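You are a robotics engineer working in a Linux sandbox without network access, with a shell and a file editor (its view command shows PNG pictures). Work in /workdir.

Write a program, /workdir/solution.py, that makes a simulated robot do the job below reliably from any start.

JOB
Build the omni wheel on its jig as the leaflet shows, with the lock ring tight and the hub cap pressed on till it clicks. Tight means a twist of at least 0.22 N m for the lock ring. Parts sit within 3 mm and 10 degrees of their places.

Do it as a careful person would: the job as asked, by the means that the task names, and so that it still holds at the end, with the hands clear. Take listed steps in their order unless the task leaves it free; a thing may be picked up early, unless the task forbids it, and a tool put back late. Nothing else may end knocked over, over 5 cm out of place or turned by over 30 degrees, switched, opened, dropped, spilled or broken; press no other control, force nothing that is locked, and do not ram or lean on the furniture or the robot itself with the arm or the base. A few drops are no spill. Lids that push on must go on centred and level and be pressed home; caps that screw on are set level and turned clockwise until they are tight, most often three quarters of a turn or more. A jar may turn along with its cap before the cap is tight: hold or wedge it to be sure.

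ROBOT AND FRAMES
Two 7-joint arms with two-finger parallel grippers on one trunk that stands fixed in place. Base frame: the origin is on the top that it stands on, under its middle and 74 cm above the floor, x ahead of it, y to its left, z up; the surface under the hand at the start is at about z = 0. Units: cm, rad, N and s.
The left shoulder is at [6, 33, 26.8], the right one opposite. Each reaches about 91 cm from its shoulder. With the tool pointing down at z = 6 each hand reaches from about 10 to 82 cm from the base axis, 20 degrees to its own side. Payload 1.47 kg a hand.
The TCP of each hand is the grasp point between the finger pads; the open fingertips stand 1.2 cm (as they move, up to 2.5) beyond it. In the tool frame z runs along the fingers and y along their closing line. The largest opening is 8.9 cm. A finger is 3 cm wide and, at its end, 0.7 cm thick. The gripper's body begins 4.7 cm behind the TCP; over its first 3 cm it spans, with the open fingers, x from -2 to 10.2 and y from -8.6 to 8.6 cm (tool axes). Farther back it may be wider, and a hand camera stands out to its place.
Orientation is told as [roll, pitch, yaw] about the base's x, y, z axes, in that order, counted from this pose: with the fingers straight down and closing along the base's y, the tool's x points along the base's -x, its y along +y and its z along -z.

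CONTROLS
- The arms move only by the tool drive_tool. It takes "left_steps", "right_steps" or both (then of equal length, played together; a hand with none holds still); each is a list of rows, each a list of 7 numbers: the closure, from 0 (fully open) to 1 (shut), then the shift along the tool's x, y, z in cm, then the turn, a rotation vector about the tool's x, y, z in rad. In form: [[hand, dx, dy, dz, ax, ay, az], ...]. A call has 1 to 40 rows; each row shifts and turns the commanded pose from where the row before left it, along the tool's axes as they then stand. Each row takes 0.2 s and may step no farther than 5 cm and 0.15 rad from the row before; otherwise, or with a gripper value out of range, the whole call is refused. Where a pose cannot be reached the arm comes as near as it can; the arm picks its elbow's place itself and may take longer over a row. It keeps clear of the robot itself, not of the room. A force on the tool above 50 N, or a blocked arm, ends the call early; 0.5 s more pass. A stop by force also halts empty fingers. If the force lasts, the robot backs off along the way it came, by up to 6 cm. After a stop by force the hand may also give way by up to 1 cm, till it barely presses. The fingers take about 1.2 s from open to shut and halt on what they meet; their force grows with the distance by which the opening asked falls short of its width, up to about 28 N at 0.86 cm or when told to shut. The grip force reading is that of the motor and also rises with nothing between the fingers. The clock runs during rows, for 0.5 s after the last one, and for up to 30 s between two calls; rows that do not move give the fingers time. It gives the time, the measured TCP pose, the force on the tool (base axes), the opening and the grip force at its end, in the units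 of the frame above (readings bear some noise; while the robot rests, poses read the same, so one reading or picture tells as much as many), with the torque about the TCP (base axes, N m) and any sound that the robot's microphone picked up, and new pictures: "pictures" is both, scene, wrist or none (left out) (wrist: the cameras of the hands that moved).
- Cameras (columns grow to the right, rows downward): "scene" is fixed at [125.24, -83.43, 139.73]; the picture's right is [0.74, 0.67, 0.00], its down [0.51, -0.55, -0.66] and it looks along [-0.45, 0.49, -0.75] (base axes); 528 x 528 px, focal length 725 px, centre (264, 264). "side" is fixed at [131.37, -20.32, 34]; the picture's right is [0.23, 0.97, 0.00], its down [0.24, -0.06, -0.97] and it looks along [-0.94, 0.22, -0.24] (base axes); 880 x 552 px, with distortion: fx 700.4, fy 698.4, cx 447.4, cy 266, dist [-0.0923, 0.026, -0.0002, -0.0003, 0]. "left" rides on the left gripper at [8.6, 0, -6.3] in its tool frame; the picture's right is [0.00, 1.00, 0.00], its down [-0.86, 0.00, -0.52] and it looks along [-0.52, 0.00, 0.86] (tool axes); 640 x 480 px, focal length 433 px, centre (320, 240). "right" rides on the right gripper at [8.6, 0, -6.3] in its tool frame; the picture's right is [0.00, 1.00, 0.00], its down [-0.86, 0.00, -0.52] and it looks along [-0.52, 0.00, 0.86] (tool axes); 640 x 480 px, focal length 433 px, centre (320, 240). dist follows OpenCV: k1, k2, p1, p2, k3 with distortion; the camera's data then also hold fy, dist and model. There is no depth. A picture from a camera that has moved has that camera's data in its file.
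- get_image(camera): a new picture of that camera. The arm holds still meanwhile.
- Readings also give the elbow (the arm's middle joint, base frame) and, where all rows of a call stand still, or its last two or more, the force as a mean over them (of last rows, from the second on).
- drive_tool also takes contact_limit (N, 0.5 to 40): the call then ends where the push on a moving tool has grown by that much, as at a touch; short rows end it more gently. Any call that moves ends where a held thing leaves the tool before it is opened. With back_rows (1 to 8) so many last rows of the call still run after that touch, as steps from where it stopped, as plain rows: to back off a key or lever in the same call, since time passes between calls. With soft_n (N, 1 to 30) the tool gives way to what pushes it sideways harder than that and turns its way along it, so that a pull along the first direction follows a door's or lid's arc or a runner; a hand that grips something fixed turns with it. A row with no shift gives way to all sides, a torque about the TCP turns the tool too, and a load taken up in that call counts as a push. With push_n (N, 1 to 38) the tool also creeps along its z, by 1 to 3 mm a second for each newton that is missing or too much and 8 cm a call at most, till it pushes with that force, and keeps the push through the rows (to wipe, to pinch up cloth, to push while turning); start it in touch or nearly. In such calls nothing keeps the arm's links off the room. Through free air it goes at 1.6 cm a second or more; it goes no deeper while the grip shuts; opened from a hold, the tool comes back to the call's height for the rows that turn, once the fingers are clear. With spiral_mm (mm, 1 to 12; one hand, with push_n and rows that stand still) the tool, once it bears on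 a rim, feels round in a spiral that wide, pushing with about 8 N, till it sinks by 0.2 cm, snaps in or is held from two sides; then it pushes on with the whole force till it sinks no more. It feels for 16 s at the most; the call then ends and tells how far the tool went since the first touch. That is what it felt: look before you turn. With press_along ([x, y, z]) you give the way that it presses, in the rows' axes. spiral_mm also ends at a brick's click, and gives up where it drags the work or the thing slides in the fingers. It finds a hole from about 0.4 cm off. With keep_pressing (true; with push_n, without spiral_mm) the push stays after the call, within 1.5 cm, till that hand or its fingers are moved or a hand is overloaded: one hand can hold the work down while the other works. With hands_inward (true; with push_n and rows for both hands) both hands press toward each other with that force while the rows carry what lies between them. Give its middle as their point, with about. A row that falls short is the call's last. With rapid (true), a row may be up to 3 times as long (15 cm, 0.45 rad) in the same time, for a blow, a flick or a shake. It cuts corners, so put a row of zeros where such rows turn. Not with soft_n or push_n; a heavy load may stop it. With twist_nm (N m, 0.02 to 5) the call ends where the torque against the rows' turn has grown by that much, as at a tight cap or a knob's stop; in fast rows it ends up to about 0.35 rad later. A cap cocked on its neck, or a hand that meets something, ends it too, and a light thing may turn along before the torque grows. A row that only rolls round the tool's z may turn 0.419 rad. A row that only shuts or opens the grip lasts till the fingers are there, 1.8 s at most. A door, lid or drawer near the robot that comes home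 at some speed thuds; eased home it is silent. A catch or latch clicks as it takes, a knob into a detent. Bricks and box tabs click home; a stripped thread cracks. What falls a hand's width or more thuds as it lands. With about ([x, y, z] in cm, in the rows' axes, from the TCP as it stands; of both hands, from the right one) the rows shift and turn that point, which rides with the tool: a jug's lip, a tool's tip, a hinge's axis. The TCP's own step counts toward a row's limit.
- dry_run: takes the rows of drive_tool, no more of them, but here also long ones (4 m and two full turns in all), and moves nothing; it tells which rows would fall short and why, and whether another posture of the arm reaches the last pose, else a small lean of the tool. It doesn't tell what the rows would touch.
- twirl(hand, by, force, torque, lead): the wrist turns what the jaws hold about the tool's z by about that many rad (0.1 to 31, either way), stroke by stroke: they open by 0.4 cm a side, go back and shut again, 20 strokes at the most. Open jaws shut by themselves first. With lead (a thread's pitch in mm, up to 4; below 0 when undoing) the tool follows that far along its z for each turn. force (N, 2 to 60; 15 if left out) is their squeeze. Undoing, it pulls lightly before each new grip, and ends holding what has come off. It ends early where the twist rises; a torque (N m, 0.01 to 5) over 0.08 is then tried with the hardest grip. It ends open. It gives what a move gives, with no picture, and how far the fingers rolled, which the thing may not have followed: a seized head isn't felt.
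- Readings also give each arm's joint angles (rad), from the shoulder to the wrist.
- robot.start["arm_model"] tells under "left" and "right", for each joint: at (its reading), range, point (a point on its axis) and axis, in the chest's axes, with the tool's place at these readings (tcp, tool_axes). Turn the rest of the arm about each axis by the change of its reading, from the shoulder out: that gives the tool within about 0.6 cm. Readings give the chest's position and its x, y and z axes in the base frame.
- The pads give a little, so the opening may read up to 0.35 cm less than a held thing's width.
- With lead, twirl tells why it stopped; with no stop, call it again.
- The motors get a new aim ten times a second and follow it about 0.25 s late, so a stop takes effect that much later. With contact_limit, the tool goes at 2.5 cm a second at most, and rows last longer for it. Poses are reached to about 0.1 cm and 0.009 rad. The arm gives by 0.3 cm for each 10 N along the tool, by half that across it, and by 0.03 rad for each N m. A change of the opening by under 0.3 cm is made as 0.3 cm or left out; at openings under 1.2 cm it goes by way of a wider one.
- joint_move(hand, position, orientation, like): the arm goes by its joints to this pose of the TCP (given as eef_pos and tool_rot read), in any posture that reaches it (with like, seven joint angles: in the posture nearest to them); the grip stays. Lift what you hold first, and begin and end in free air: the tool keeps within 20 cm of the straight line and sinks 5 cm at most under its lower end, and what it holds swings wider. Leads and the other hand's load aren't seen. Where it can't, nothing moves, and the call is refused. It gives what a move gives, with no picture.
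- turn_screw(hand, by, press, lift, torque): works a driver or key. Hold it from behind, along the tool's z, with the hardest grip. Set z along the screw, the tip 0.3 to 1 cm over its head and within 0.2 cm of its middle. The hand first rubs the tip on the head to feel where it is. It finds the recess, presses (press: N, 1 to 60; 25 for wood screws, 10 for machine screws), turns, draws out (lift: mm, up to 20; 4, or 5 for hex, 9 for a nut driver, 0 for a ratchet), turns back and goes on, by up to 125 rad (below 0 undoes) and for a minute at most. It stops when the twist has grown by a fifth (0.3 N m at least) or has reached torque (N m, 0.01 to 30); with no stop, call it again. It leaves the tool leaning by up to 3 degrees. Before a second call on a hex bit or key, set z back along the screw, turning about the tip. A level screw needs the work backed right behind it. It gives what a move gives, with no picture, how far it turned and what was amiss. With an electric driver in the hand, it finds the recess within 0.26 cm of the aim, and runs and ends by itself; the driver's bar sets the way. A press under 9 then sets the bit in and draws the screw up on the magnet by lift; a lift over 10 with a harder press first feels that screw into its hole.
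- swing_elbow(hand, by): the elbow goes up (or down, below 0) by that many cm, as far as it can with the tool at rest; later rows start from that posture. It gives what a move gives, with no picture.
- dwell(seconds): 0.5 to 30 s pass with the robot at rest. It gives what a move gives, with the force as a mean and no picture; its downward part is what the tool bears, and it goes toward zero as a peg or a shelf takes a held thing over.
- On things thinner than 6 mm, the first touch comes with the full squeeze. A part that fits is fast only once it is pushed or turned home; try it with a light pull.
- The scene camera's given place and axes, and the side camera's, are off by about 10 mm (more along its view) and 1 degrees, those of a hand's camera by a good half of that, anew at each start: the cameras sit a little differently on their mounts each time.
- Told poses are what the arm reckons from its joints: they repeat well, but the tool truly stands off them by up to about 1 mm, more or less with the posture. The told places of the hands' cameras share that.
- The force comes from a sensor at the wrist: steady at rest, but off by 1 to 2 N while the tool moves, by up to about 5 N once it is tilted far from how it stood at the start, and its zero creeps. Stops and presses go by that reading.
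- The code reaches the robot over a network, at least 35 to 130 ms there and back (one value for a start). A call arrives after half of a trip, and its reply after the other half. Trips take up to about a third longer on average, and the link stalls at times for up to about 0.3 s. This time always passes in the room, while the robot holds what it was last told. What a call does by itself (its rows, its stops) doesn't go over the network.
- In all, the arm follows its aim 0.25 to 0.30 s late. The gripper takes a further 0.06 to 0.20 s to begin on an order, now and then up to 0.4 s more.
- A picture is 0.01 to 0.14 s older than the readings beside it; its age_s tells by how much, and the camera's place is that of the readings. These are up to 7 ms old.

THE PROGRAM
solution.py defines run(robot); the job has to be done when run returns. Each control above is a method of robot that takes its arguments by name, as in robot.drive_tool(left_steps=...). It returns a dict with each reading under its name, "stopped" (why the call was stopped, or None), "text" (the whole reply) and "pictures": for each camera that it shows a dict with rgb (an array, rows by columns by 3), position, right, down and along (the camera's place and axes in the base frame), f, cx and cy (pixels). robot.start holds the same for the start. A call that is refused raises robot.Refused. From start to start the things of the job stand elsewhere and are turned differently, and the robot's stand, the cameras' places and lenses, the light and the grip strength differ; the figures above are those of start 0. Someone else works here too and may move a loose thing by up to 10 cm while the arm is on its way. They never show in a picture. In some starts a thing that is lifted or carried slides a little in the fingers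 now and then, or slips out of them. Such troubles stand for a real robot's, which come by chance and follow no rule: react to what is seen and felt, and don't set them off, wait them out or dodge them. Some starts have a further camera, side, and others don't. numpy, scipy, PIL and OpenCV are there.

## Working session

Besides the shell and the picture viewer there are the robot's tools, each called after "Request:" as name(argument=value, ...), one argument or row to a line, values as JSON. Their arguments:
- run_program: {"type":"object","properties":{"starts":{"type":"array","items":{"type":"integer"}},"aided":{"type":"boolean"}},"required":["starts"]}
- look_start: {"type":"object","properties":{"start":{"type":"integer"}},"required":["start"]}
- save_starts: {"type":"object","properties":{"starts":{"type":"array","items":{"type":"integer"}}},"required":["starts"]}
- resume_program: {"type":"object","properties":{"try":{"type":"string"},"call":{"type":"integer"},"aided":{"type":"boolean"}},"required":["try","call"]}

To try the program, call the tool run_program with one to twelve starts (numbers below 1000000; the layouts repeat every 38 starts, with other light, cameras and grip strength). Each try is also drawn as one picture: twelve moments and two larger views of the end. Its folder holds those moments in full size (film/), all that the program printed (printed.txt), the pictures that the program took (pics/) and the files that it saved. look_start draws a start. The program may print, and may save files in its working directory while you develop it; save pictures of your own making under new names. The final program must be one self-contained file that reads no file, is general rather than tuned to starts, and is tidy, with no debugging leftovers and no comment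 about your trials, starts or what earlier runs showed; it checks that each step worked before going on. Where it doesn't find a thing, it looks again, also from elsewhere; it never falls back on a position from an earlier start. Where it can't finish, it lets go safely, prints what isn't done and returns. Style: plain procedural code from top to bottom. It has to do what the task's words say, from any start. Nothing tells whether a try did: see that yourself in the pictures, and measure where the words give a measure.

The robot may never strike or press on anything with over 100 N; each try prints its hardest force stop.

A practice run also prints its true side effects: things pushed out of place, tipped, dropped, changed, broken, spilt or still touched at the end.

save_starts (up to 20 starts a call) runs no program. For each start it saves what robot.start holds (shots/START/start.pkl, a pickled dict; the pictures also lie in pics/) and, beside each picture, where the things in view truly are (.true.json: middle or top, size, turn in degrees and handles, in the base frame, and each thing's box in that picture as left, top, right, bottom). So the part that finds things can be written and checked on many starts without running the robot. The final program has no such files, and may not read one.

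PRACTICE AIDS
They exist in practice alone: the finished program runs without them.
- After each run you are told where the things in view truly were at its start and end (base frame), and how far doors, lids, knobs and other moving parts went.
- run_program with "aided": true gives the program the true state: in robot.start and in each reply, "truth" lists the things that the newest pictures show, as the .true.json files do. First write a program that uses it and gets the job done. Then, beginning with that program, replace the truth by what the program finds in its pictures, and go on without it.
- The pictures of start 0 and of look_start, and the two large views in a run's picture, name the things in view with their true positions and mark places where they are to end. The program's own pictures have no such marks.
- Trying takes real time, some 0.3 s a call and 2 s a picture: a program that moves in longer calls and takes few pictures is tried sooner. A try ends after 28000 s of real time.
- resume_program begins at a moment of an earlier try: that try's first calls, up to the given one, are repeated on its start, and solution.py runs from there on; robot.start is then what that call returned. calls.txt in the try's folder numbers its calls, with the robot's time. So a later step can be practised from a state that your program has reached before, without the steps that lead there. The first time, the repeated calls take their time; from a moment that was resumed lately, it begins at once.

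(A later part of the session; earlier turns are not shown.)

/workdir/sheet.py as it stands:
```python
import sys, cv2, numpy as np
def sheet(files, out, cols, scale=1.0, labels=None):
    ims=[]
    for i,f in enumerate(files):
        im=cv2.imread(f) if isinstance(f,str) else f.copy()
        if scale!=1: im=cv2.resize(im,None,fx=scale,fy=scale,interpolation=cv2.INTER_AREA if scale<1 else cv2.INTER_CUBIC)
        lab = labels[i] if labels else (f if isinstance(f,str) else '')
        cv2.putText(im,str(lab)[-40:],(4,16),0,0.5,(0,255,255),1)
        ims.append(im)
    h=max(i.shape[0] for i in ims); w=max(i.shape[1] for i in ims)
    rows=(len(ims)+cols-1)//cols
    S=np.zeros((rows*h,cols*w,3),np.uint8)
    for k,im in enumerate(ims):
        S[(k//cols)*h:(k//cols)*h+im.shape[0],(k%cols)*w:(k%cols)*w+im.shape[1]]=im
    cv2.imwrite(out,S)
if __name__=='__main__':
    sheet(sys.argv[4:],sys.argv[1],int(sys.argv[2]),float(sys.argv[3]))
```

View /tmp/a.png

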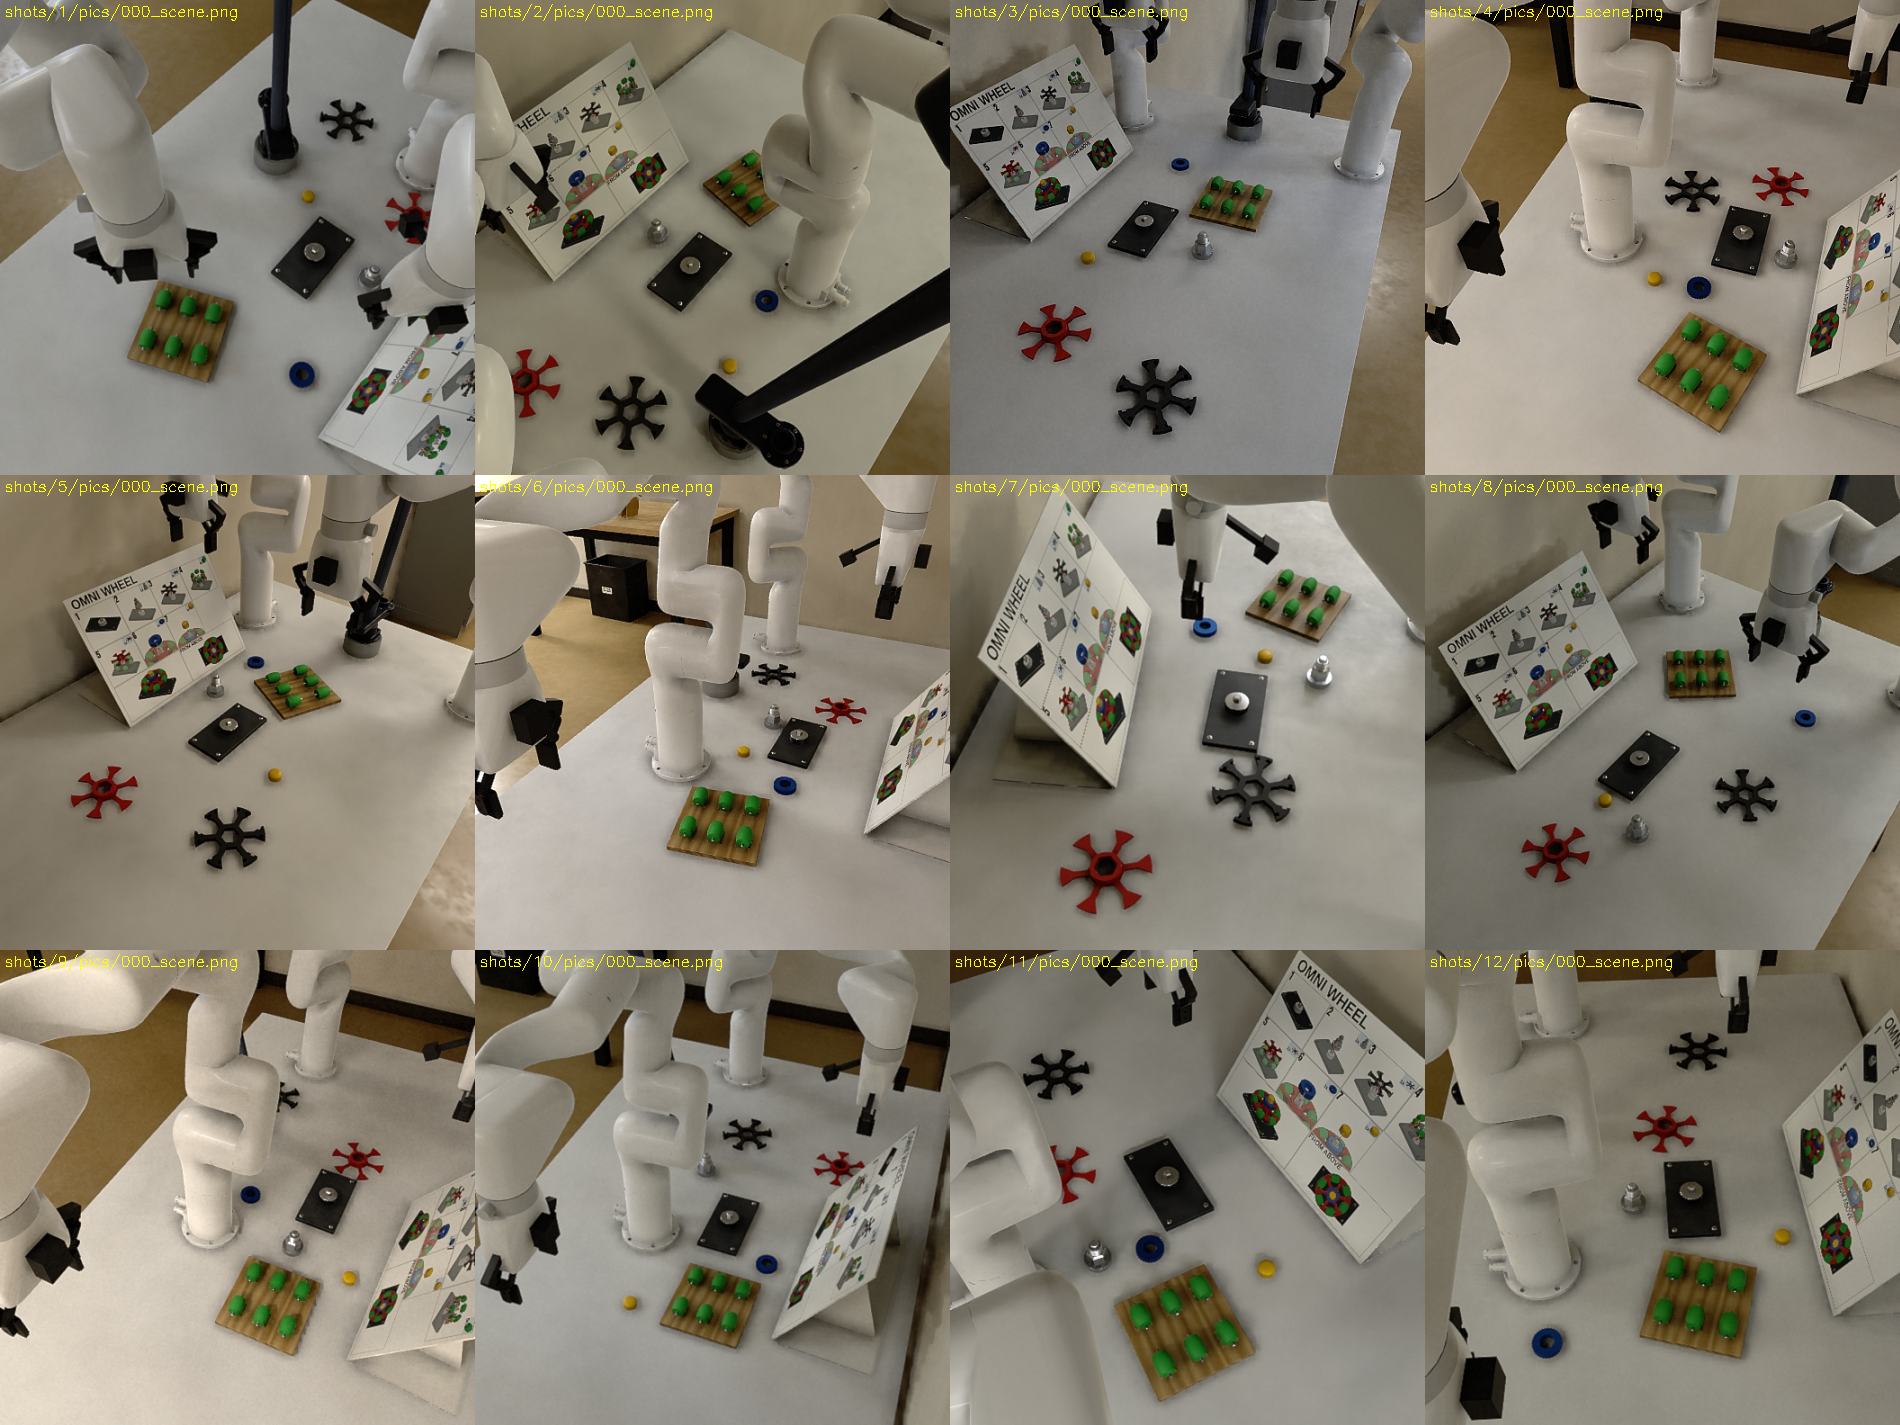

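```bash
cd /workdir; python3 - <<'E'
import json,pickle,numpy as np
for s in range(38):
    st=pickle.load(open(f'shots/{s}/start.pkl','rb'))
    P=st['pictures']
    print(s,'L',np.round(st['left_eef_pos']),np.round(st['left_tool_rot'],1),'R',np.round(st['right_eef_pos']),np.round(st['right_tool_rot'],1),list(P.keys())[3:], np.round(P['scene']['position']),P['scene']['f'],P['left']['f'],P['right']['f'],P['left'].get('dist'),st['arm_model']['left']['point'][0], st['chest position'])
E
python3 sheet.py /tmp/a.png 5 0.72 $(for i in $(seq 13 37); do echo shots/$i/pics/000_scene.png; done)
```

```text
0 L [41. 21. 27.] [0. 0. 0.] R [ 42. -19.  32.] [-0. -0.  0.] ['side'] [125. -83. 140.] 725.3 433.1 433.1 None [6.0, 33.0, 0.0] [-0.0, -0.01, 26.79]
1 L [48. 11. 26.] [0. 0. 0.] R [ 40. -23.  31.] [ 0.  0. -0.] ['side'] [ 69. -15.  90.] 543.1 433.1 433.1 None [6.0, 33.0, 0.0] [0.01, 0.02, 26.81]
2 L [46. -1. 26.] [0. 0. 0.] R [  7. -73.  28.] [0. 0. 0.] ['side'] [-12.  25.  97.] 624.4 433.1 433.1 None [6.0, 33.0, 0.0] [0.01, 0.01, 26.8]
3 L [42. 19. 31.] [-0.  0.  0.] R [ 36. -15.  33.] [0. 0. 0.] ['side'] [122.  33.  68.] 542.8 433.1 433.1 None [6.0, 33.0, 0.0] [0.0, 0.01, 26.79]
4 L [46. -2. 26.] [0. 0. 0.] R [  7. -73.  33.] [0. 0. 0.] ['side'] [ 36. -98.  80.] 589.7 433.1 433.1 None [6.0, 33.0, 0.0] [0.0, -0.0, 26.79]
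5 L [38.  8. 30.] [-0.  0.  0.] R [ 38. -26.  35.] [0. 0. 0.] ['side'] [107.  42.  72.] 503.6 433.1 433.1 None [6.0, 33.0, 0.0] [-0.01, -0.01, 26.81]
6 L [39. -5. 31.] [0. 0. 0.] R [  7. -73.  26.] [-0. -0. -0.] ['side'] [  47. -103.   64.] 529.4 433.1 433.1 None [6.0, 33.0, 0.0] [-0.02, 0.0, 26.81]
7 L [49. -7. 23.] [ 0. -0.  0.] R [ 43. -48.  26.] [ 0.  0. -0.] ['side'] [37. 69. 83.] 708.6 433.1 433.1 None [6.0, 33.0, 0.0] [-0.01, -0.01, 26.8]
8 L [44. 14. 28.] [0. 0. 0.] R [ 38. -26.  34.] [-0.  0. -0.] ['side'] [130.  49. 105.] 725.3 433.1 433.1 None [6.0, 33.0, 0.0] [-0.01, -0.0, 26.78]
9 L [46. -1. 26.] [0. 0. 0.] R [  7. -73.  35.] [0. 0. 0.] ['side'] [ 40. -89.  87.] 548.7 433.1 433.1 None [6.0, 33.0, 0.0] [-0.01, 0.0, 26.79]
10 L [45. -9. 26.] [-0. -0.  0.] R [  7. -73.  32.] [0. 0. 0.] ['side'] [  51. -121.  106.] 725.3 433.1 433.1 None [6.0, 33.0, 0.0] [-0.0, -0.01, 26.78]
11 L [45. -9. 25.] [0. 0. 0.] R [  7. -73.  29.] [ 0. -0.  0.] ['side'] [ 10. -83.  92.] 725.3 433.1 433.1 None [6.0, 33.0, 0.0] [-0.01, -0.01, 26.79]
12 L [39. -4. 29.] [0. 0. 0.] R [  7. -73.  36.] [-0.  0.  0.] ['side'] [ 24. -91.  92.] 725.3 433.1 433.1 None [6.0, 33.0, 0.0] [0.0, -0.0, 26.81]
13 L [43. 18. 30.] [0. 0. 0.] R [ 36. -16.  32.] [ 0.  0. -0.] ['side'] [ 62. -66.  74.] 587.3 433.1 433.1 None [6.0, 33.0, 0.0] [-0.01, 0.01, 26.79]
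14 L [39. -7. 36.] [0. 0. 0.] R [  7. -73.  33.] [-0.  0.  0.] ['side'] [ 59. -80.  88.] 448.9 433.1 433.1 None [6.0, 33.0, 0.0] [0.01, -0.01, 26.81]
15 L [46. -0. 27.] [0. 0. 0.] R [  7. -73.  32.] [0. 0. 0.] ['side'] [  40. -130.   98.] 725.3 433.1 433.1 None [6.0, 33.0, 0.0] [-0.01, -0.01, 26.79]
16 L [38.  7. 34.] [0. 0. 0.] R [ 39. -25.  29.] [0. 0. 0.] ['side'] [125.  39.  69.] 475.3 433.1 433.1 None [6.0, 33.0, 0.0] [-0.0, -0.02, 26.8]
17 L [39.  5. 34.] [0. 0. 0.] R [ 47. -46.  30.] [0. 0. 0.] ['side'] [-28.  10.  89.] 725.3 433.1 433.1 None [6.0, 33.0, 0.0] [-0.0, 0.01, 26.79]
18 L [39. -6. 31.] [-0. -0.  0.] R [  7. -73.  26.] [ 0. -0. -0.] ['side'] [ 48. -98.  82.] 506.0 433.1 433.1 None [6.0, 33.0, 0.0] [-0.0, -0.01, 26.79]
19 L [39. -3. 33.] [0. 0. 0.] R [  7. -73.  29.] [0. 0. 0.] ['side'] [ 48. -94.  78.] 531.9 433.1 433.1 None [6.0, 33.0, 0.0] [-0.01, 0.0, 26.8]
20 L [38.  8. 31.] [0. 0. 0.] R [ 45. -30.  28.] [0. 0. 0.] ['side'] [-75.  14.  97.] 725.3 433.1 433.1 None [6.0, 33.0, 0.0] [0.0, 0.01, 26.8]
21 L [46. -5. 23.] [-0.  0.  0.] R [  7. -73.  34.] [0. 0. 0.] ['side'] [ 33. -88.  94.] 616.1 433.1 433.1 None [6.0, 33.0, 0.0] [0.03, 0.01, 26.79]
22 L [39. -6. 29.] [ 0. -0. -0.] R [ 33. -44.  36.] [ 0. -0.  0.] ['side'] [  62. -121.  133.] 725.3 433.1 433.1 None [6.0, 33.0, 0.0] [0.0, 0.0, 26.8]
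23 L [45. 10. 26.] [0. 0. 0.] R [ 34. -20.  35.] [ 0. -0.  0.] ['side'] [ 56. -88.  97.] 725.3 433.1 433.1 None [6.0, 33.0, 0.0] [0.01, -0.01, 26.8]
24 L [46.  2. 29.] [ 0. -0. -0.] R [ 40. -37.  28.] [ 0.  0. -0.] ['side'] [105. -60.  99.] 725.3 433.1 433.1 None [6.0, 33.0, 0.0] [-0.01, 0.01, 26.79]
25 L [37. 12. 33.] [0. 0. 0.] R [ 41. -20.  29.] [0. 0. 0.] ['side'] [ -1. -34.  87.] 647.7 433.1 433.1 None [6.0, 33.0, 0.0] [-0.0, 0.0, 26.82]
26 L [46. -3. 28.] [0. 0. 0.] R [  7. -73.  30.] [0. 0. 0.] ['side'] [44. 47. 69.] 725.3 433.1 433.1 None [6.0, 33.0, 0.0] [0.01, -0.01, 26.8]
27 L [46. -6. 23.] [0. 0. 0.] R [ 34. -51.  34.] [0. 0. 0.] ['side'] [-13.  28.  75.] 630.6 433.1 433.1 None [6.0, 33.0, 0.0] [0.0, 0.0, 26.79]
28 L [37. 13. 34.] [0. 0. 0.] R [ 40. -23.  31.] [0. 0. 0.] ['side'] [-54.  20. 117.] 723.7 433.1 433.1 None [6.0, 33.0, 0.0] [-0.0, -0.01, 26.8]
29 L [43. 17. 27.] [0. 0. 0.] R [ 43. -16.  25.] [ 0.  0. -0.] ['side'] [163.  56. 132.] 725.3 433.1 433.1 None [6.0, 33.0, 0.0] [0.01, -0.0, 26.82]
30 L [46.  1. 34.] [0. 0. 0.] R [ 40. -50.  32.] [0. 0. 0.] ['side'] [51. 55. 95.] 616.1 433.1 433.1 None [6.0, 33.0, 0.0] [0.03, 0.01, 26.79]
31 L [46.  7. 23.] [-0. -0.  0.] R [ 45. -41.  31.] [0. 0. 0.] ['side'] [ 7. 74. 69.] 532.7 433.1 433.1 None [6.0, 33.0, 0.0] [0.02, -0.0, 26.79]
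32 L [52. -1. 26.] [0. 0. 0.] R [  7. -73.  36.] [0. 0. 0.] ['side'] [  -4. -109.  118.] 725.3 433.1 433.1 None [6.0, 33.0, 0.0] [0.0, 0.01, 26.82]
33 L [46.  5. 36.] [0. 0. 0.] R [ 50. -31.  27.] [ 0.  0. -0.] ['side'] [-23.  16.  89.] 487.8 433.1 433.1 None [6.0, 33.0, 0.0] [0.01, 0.0, 26.79]
34 L [46. -1. 30.] [ 0. -0.  0.] R [  7. -73.  31.] [0. 0. 0.] ['side'] [  7. -82. 100.] 697.9 433.1 433.1 None [6.0, 33.0, 0.0] [0.01, 0.01, 26.8]
35 L [38. 10. 31.] [0. 0. 0.] R [ 39. -25.  32.] [0. 0. 0.] ['side'] [-58. -10. 111.] 725.3 433.1 433.1 None [6.0, 33.0, 0.0] [0.0, 0.02, 26.8]
36 L [45. 25. 26.] [-0.  0.  0.] R [ 36. -15.  36.] [0. 0. 0.] ['side'] [17. 84. 62.] 568.5 433.1 433.1 None [6.0, 33.0, 0.0] [0.01, 0.02, 26.79]
37 L [46. -3. 27.] [-0. -0.  0.] R [ 37. -49.  26.] [0. 0. 0.] ['side'] [29. 62. 65.] 609.8 433.1 433.1 None [6.0, 33.0, 0.0] [-0.01, 0.01, 26.81]
```

View /tmp/a.png

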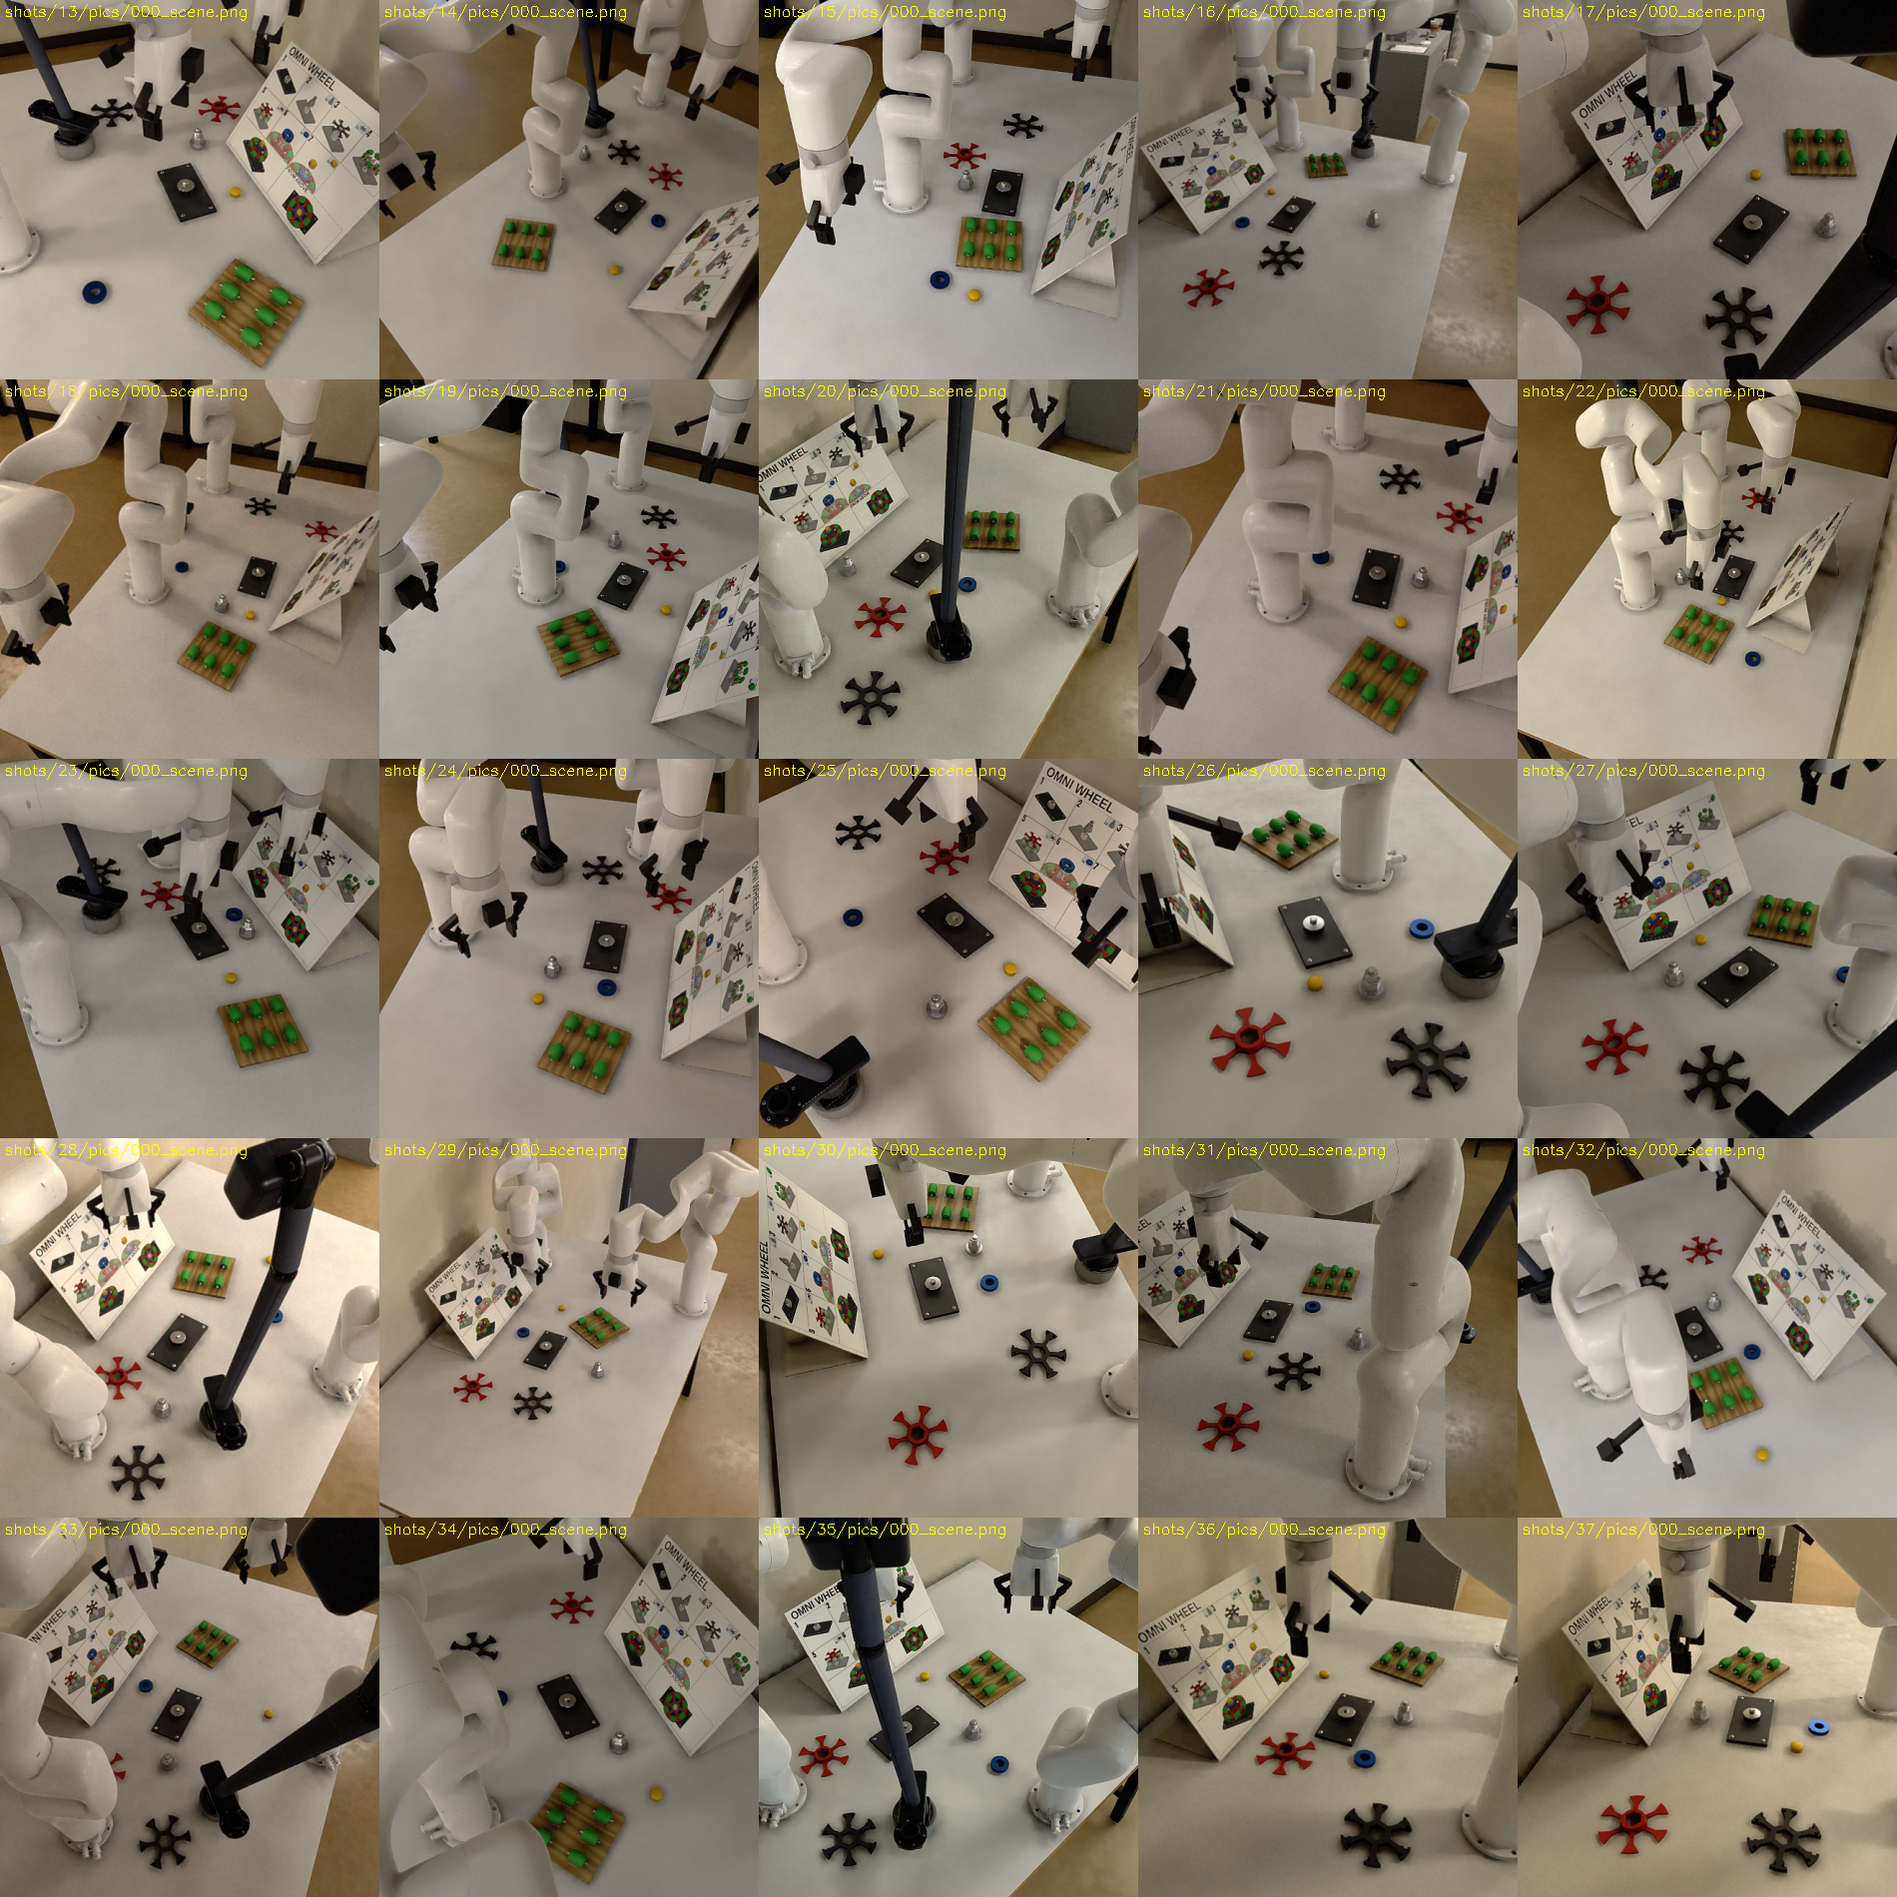

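```bash
cd /workdir; cat > xlib.py <<'E'
import numpy as np, cv2, pickle
from scipy.spatial.transform import Rotation as Rot
R0=np.diag([-1.,1,-1])
def rmat(rpy): return Rot.from_euler('xyz',rpy).as_matrix()@R0
def rpy_of(R): return Rot.from_matrix(R@R0).as_euler('xyz')
def down(yaw,tilt=0.): return Rot.from_euler('z',yaw).as_matrix()@R0@Rot.from_euler('y',tilt).as_matrix()
class S: pass
def init(robot):
    S.robot=robot; S.last=robot.start; S.grip={'left':0.,'right':0.}; S.n=0
def pose(h): return np.array(S.last[h+'_eef_pos'],float), rmat(S.last[h+'_tool_rot'])
def rows_to(p,R,p1,R1,g,step=4.,astep=0.13):
    rv=Rot.from_matrix(R.T@R1).as_rotvec()
    n=int(max(1,np.ceil(np.linalg.norm(p1-p)/step),np.ceil(np.linalg.norm(rv)/astep)))
    rows=[];Rk=R
    for k in range(n):
        rows.append([g]+list(Rk.T@((p1-p)/n))+list(rv/n)); Rk=Rk@Rot.from_rotvec(rv/n).as_matrix()
    return [[float(x) for x in r] for r in rows]
def drive(h,rows,**kw):
    for i in range(0,len(rows),40):
        r=S.robot.drive_tool(**{h+'_steps':rows[i:i+40]},**kw); S.last=r
        if r['stopped']: print('stopped',r['stopped']); break
    return r
def go(h,p1,R1,g=None,step=4.,**kw):
    if g is not None: S.grip[h]=g
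    p,R=pose(h)
    r=drive(h,rows_to(p,R,np.array(p1,float),R1,S.grip[h],step),**kw)
    p,R=pose(h)
    e=np.linalg.norm(p-p1)
    if e>0.3: print('miss',e,r['text'])
    return r
def snap(c,name):
    r=S.robot.get_image(camera=c); pic=r['pictures'][c]
    pickle.dump((pic,r.get('truth')),open(name+'.pkl','wb')); cv2.imwrite(name+'.png',pic['rgb'][:,:,::-1]); return pic
CAM=np.array([8.6,0,-6.3]); AL=np.array([-.5166,0,.8562])
def look(h,t,d,yaw,tilt=0.):
    R=down(yaw,tilt); p=np.array(t,float)-R@(CAM+AL*d)
    return p,R
E
cat > solution.py <<'E'
import sys; sys.path.insert(0,'/workdir')
exec(open('/workdir/xlib.py').read())
def run(robot):
    init(robot)
    print(robot.start.get('truth'))
    # leaflet
    for nm,t in [('lf1',[50,34,20]),('lf2',[69,34,20]),('lf3',[52,29,10]),('lf4',[67,29,10])]:
        p,R=look('left',t,22,np.pi/2,-0.25)
        print(nm,p)
        r=go('left',p,R); snap('left',nm)
    print(r['text'])
    go('left',[40,15,30],down(0))
    p,R=look('left',[18.3,11.4,1],17,0); go('left',p+[0,0,10],R); go('left',p,R); snap('left','cover')
    go('left',p+[0,0,10],R)
    p,R=look('left',[32.8,3.6,1],14,0); go('left',p+[0,0,10],R); go('left',p,R); snap('left','ring')
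    go('left',p+[0,0,10],R)
    go('left',[30,25,30],down(0))
    for nm,t,d in [('groove',[24,-11.8,1],17),('hub',[41.3,-13.4,3],16),('cap',[71.5,-20.3,1],14),('board',[66,3,2],15)]:
        p,R=look('right',t,d,0); go('right',p+[0,0,10],R); go('right',p,R); snap('right',nm); go('right',p+[0,0,10],R)
E
ls /workdir
```

```text
pics
sheet.py
shots
solution.py
start0
xlib.py
```

Request:
run_program(
  starts=[0],
  aided=true,
)

```text
start 0: the program ran to its end; ended at 45 s after 34 calls; force stops 0; side effects: none; picture: runs/003_start0/film.png
truly, at the start (base frame, cm): wheel hub middle [41.3, -13.4, 2.8], turned 65.0 degrees; grooved plate middle [24.0, -11.8, 0.5], turned -27.0 degrees; cover plate middle [18.3, 11.4, 0.7], turned -5.0 degrees; roller middle [66.2, 2.9, 2.4], turned -87.0 degrees; roller middle [74.2, 3.2, 2.4], turned 93.0 degrees; roller middle [65.9, 7.9, 2.4], turned -87.0 degrees; roller middle [73.9, 8.2, 2.4], turned 93.0 degrees; roller middle [65.7, 12.9, 2.4], turned -87.0 degrees; roller middle [73.7, 13.3, 2.4], turned -87.0 degrees; lock ring middle [32.8, 3.6, 0.6], turned 109.0 degrees; hub cap middle [71.5, -20.3, 0.8], turned -43.0 degrees; wheel leaflet middle [59.8, 34.2, 13.3], turned 0.0 degrees; roller board middle [69.9, 8.0, 0.7], turned 3.0 degrees
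truly, at the end (base frame, cm): wheel hub middle [41.3, -13.4, 2.8], turned 65.0 degrees; grooved plate middle [24.0, -11.8, 0.5], turned -27.0 degrees; cover plate middle [18.3, 11.4, 0.7], turned -5.0 degrees; roller middle [66.2, 2.9, 2.4], turned -87.0 degrees; roller middle [74.2, 3.2, 2.4], turned 93.0 degrees; roller middle [65.9, 7.9, 2.4], turned -87.0 degrees; roller middle [73.9, 8.2, 2.4], turned 93.0 degrees; roller middle [65.7, 12.9, 2.4], turned -87.0 degrees; roller middle [73.7, 13.3, 2.4], turned -87.0 degrees; lock ring middle [32.8, 3.6, 0.6], turned 109.0 degrees; hub cap middle [71.5, -20.3, 0.8], turned -43.0 degrees; roller board middle [69.9, 8.0, 0.7], turned 3.0 degrees; wheel leaflet middle [59.8, 34.2, 13.3], turned 0.0 degrees
ght_eef_pos: [42.02, -19.4, 31.61]
right_tool_rot: [-0.002, -0.002, 0.002]
right_wrist_force: [-0.1, 0.2, 0.0]
right_ft_torque: [-0.03, -0.02, 0.0]
right_grip_width: 8.88
right_grip_force: 0.0
right_joint angles: [1.422, -0.529, -0.833, 2.094, -0.389, 1.433, -2.423]
right_elbow: [8.11, -45.19, 53.92]
left joints allow a turn about the tool's z of: [2.094, -6.283]
the left forearm leant on something, up to 16 N
chest position: [-0.0, -0.01, 26.79]
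chest axes: [[1.0, 0.0, 0.0], [0.0, 1.0, 0.0], [0.0, 0.0, 1.0]]
stops so far: 2
stopped in row 3 (left hand): the arm was blocked; the commanded pose is now the measured one
miss 1.0375018072273412 clock: 41.8
left_eef_pos: [29.96, 25.02, 30.12]
left_tool_rot: [0.005, 0.005, 0.005]
left_wrist_force: [0.2, 0.1, 0.1]
left_ft_torque: [-0.02, 0.03, -0.01]
left_grip_width: 8.88
left_grip_force: 0.0
left_joint angles: [0.215, -0.792, 0.075, 2.477, 0.051, 1.463, -2.875]
left_elbow: [-10.9, 36.31, 51.1]
right_eef_pos: [67.19, 2.02, 18.51]
right_tool_rot: [0.003, -0.003, -0.002]
right_wrist_force: [-0.4, 0.3, -0.2]
right_ft_torque: [-0.04, -0.05, 0.0]
right_grip_width: 8.88
right_grip_force: 0.2
right_joint angles: [0.553, 1.122, -0.152, 0.436, 0.136, 1.583, -2.649]
right_elbow: [30.82, -18.61, 34.92]
right hand out of reach, approached as far as the arm can: row 7 (row 7: the arm is stretched; short by 1.0 cm and 0.0 rad)
right joints allow a turn about the tool's z of: [5.76, -0.349]
chest position: [-0.0, -0.01, 26.79]
chest axes: [[1.0, 0.0001, 0.0], [-0.0001, 1.0, 0.0], [0.0, 0.0, 1.0]]
stops so far: 2
miss 1.1452816247543656 clock: 45.3
left_eef_pos: [29.97, 24.99, 30.12]
left_tool_rot: [0.005, 0.005, 0.005]
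left_wrist_force: [0.1, 0.1, 0.1]
left_ft_torque: [-0.03, 0.01, -0.01]
left_grip_width: 8.88
left_grip_force: 0.1
left_joint angles: [0.215, -0.791, 0.075, 2.477, 0.051, 1.461, -2.875]
left_elbow: [-10.9, 36.3, 51.11]
right_eef_pos: [66.71, 2.91, 17.41]
right_tool_rot: [-0.004, 0.0, -0.002]
right_wrist_force: [-0.1, 0.5, -0.1]
right_ft_torque: [-0.08, -0.01, 0.01]
right_grip_width: 8.88
right_grip_force: 0.0
right_joint angles: [0.541, 1.199, -0.038, 0.319, 0.033, 1.625, -2.611]
right_elbow: [31.11, -18.09, 32.6]
right hand out of reach, approached as far as the arm can: row 3 (row 3: the arm is stretched; short by 1.2 cm and 0.0 rad)
right joints allow a turn about the tool's z of: [5.76, -0.349]
chest position: [-0.0, -0.01, 26.79]
chest axes: [[1.0, 0.0, 0.0], [0.0, 1.0, 0.0], [0.0, 0.0, 1.0]]
stops so far: 2
```

```bash
cd /workdir; ls runs/ runs/003_start0; cat runs/003_start0/calls.txt | cut -c1-200; grep -v "^left_\|^right_\|chest" runs/003_start0/printed.txt | cut -c1-250; cd runs/003_start0; python3 ../../sheet.py /tmp/a.png 2 1.4 lf1.png lf2.png lf3.png lf4.png;  python3 ../../sheet.py /tmp/b.png 3 1 cover.png ring.png groove.png hub.png cap.png board.png
```

```text
runs/:
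003_start0

runs/003_start0:
board.pkl
board.png
calls.txt
cap.pkl
cap.png
cover.pkl
cover.png
film
film.png
groove.pkl
groove.png
hub.pkl
hub.png
lf1.pkl
lf1.png
lf2.pkl
lf2.png
lf3.pkl
lf3.png
lf4.pkl
lf4.png
pics
printed.txt
ring.pkl
ring.png
solution.py
1 3.3 s drive_tool
2 3.3 s get_image
3 4.9 s drive_tool
4 5.0 s get_image
5 6.8 s drive_tool
6 6.9 s get_image
7 8.5 s drive_tool
8 8.6 s get_image
9 11.8 s drive_tool
10 14.7 s drive_tool
11 16.1 s drive_tool
12 16.1 s get_image
13 17.4 s drive_tool
14 19.1 s drive_tool
15 20.3 s drive_tool
16 20.4 s get_image
17 21.6 s drive_tool
18 23.6 s drive_tool
19 25.4 s drive_tool
20 26.7 s drive_tool
21 26.8 s get_image
22 28.0 s drive_tool
23 30.4 s drive_tool
24 32.5 s drive_tool
25 32.5 s get_image
26 33.9 s drive_tool
27 36.3 s drive_tool
28 38.3 s drive_tool
29 38.4 s get_image
30 39.6 s drive_tool
31 41.8 s drive_tool
32 43.8 s drive_tool
33 43.8 s get_image
34 45.3 s drive_tool
[{'name': 'wheel hub', 'centre': [41.3, -13.4, 2.8], 'size': [4.3, 4.3, 5.6], 'yaw': 65.0, 'tilt': 0, 'foot_top_z': [0.0, 5.6]}, {'name': 'grooved plate', 'centre': [24.0, -11.8, 0.5], 'size': [12.0, 12.6, 0.9], 'yaw': -27.0, 'tilt': 0, 'foot_top_z':
lf1 [50.         28.21920838 31.46255226]
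lf2 [69.         28.21920838 31.46255226]
lf3 [52.         23.21920838 21.46255226]
lf4 [67.         23.21920838 21.46255226]
clock: 8.5
left joints allow a turn about the tool's z of: [1.92, -4.712]
stopped stopped in row 7 (left hand): the arm was blocked; the commanded pose is now the measured one
miss 4.0514770146207155 clock: 14.7
left joints allow a turn about the tool's z of: [2.094, -4.887]
the left forearm leant on something, up to 30 N
stops so far: 1
stopped in row 7 (left hand): the arm was blocked; the commanded pose is now the measured one
stopped stopped in row 3 (left hand): the arm was blocked; the commanded pose is now the measured one
miss 3.8964576219946228 clock: 17.4
left joints allow a turn about the tool's z of: [2.094, -6.283]
the left forearm leant on something, up to 16 N
stops so far: 2
stopped in row 3 (left hand): the arm was blocked; the commanded pose is now the measured one
miss 1.0375018072273412 clock: 41.8
right hand out of reach, approached as far as the arm can: row 7 (row 7: the arm is stretched; short by 1.0 cm and 0.0 rad)
right joints allow a turn about the tool's z of: [5.76, -0.349]
stops so far: 2
miss 1.1452816247543656 clock: 45.3
right hand out of reach, approached as far as the arm can: row 3 (row 3: the arm is stretched; short by 1.2 cm and 0.0 rad)
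right joints allow a turn about the tool's z of: [5.76, -0.349]
stops so far: 2
```

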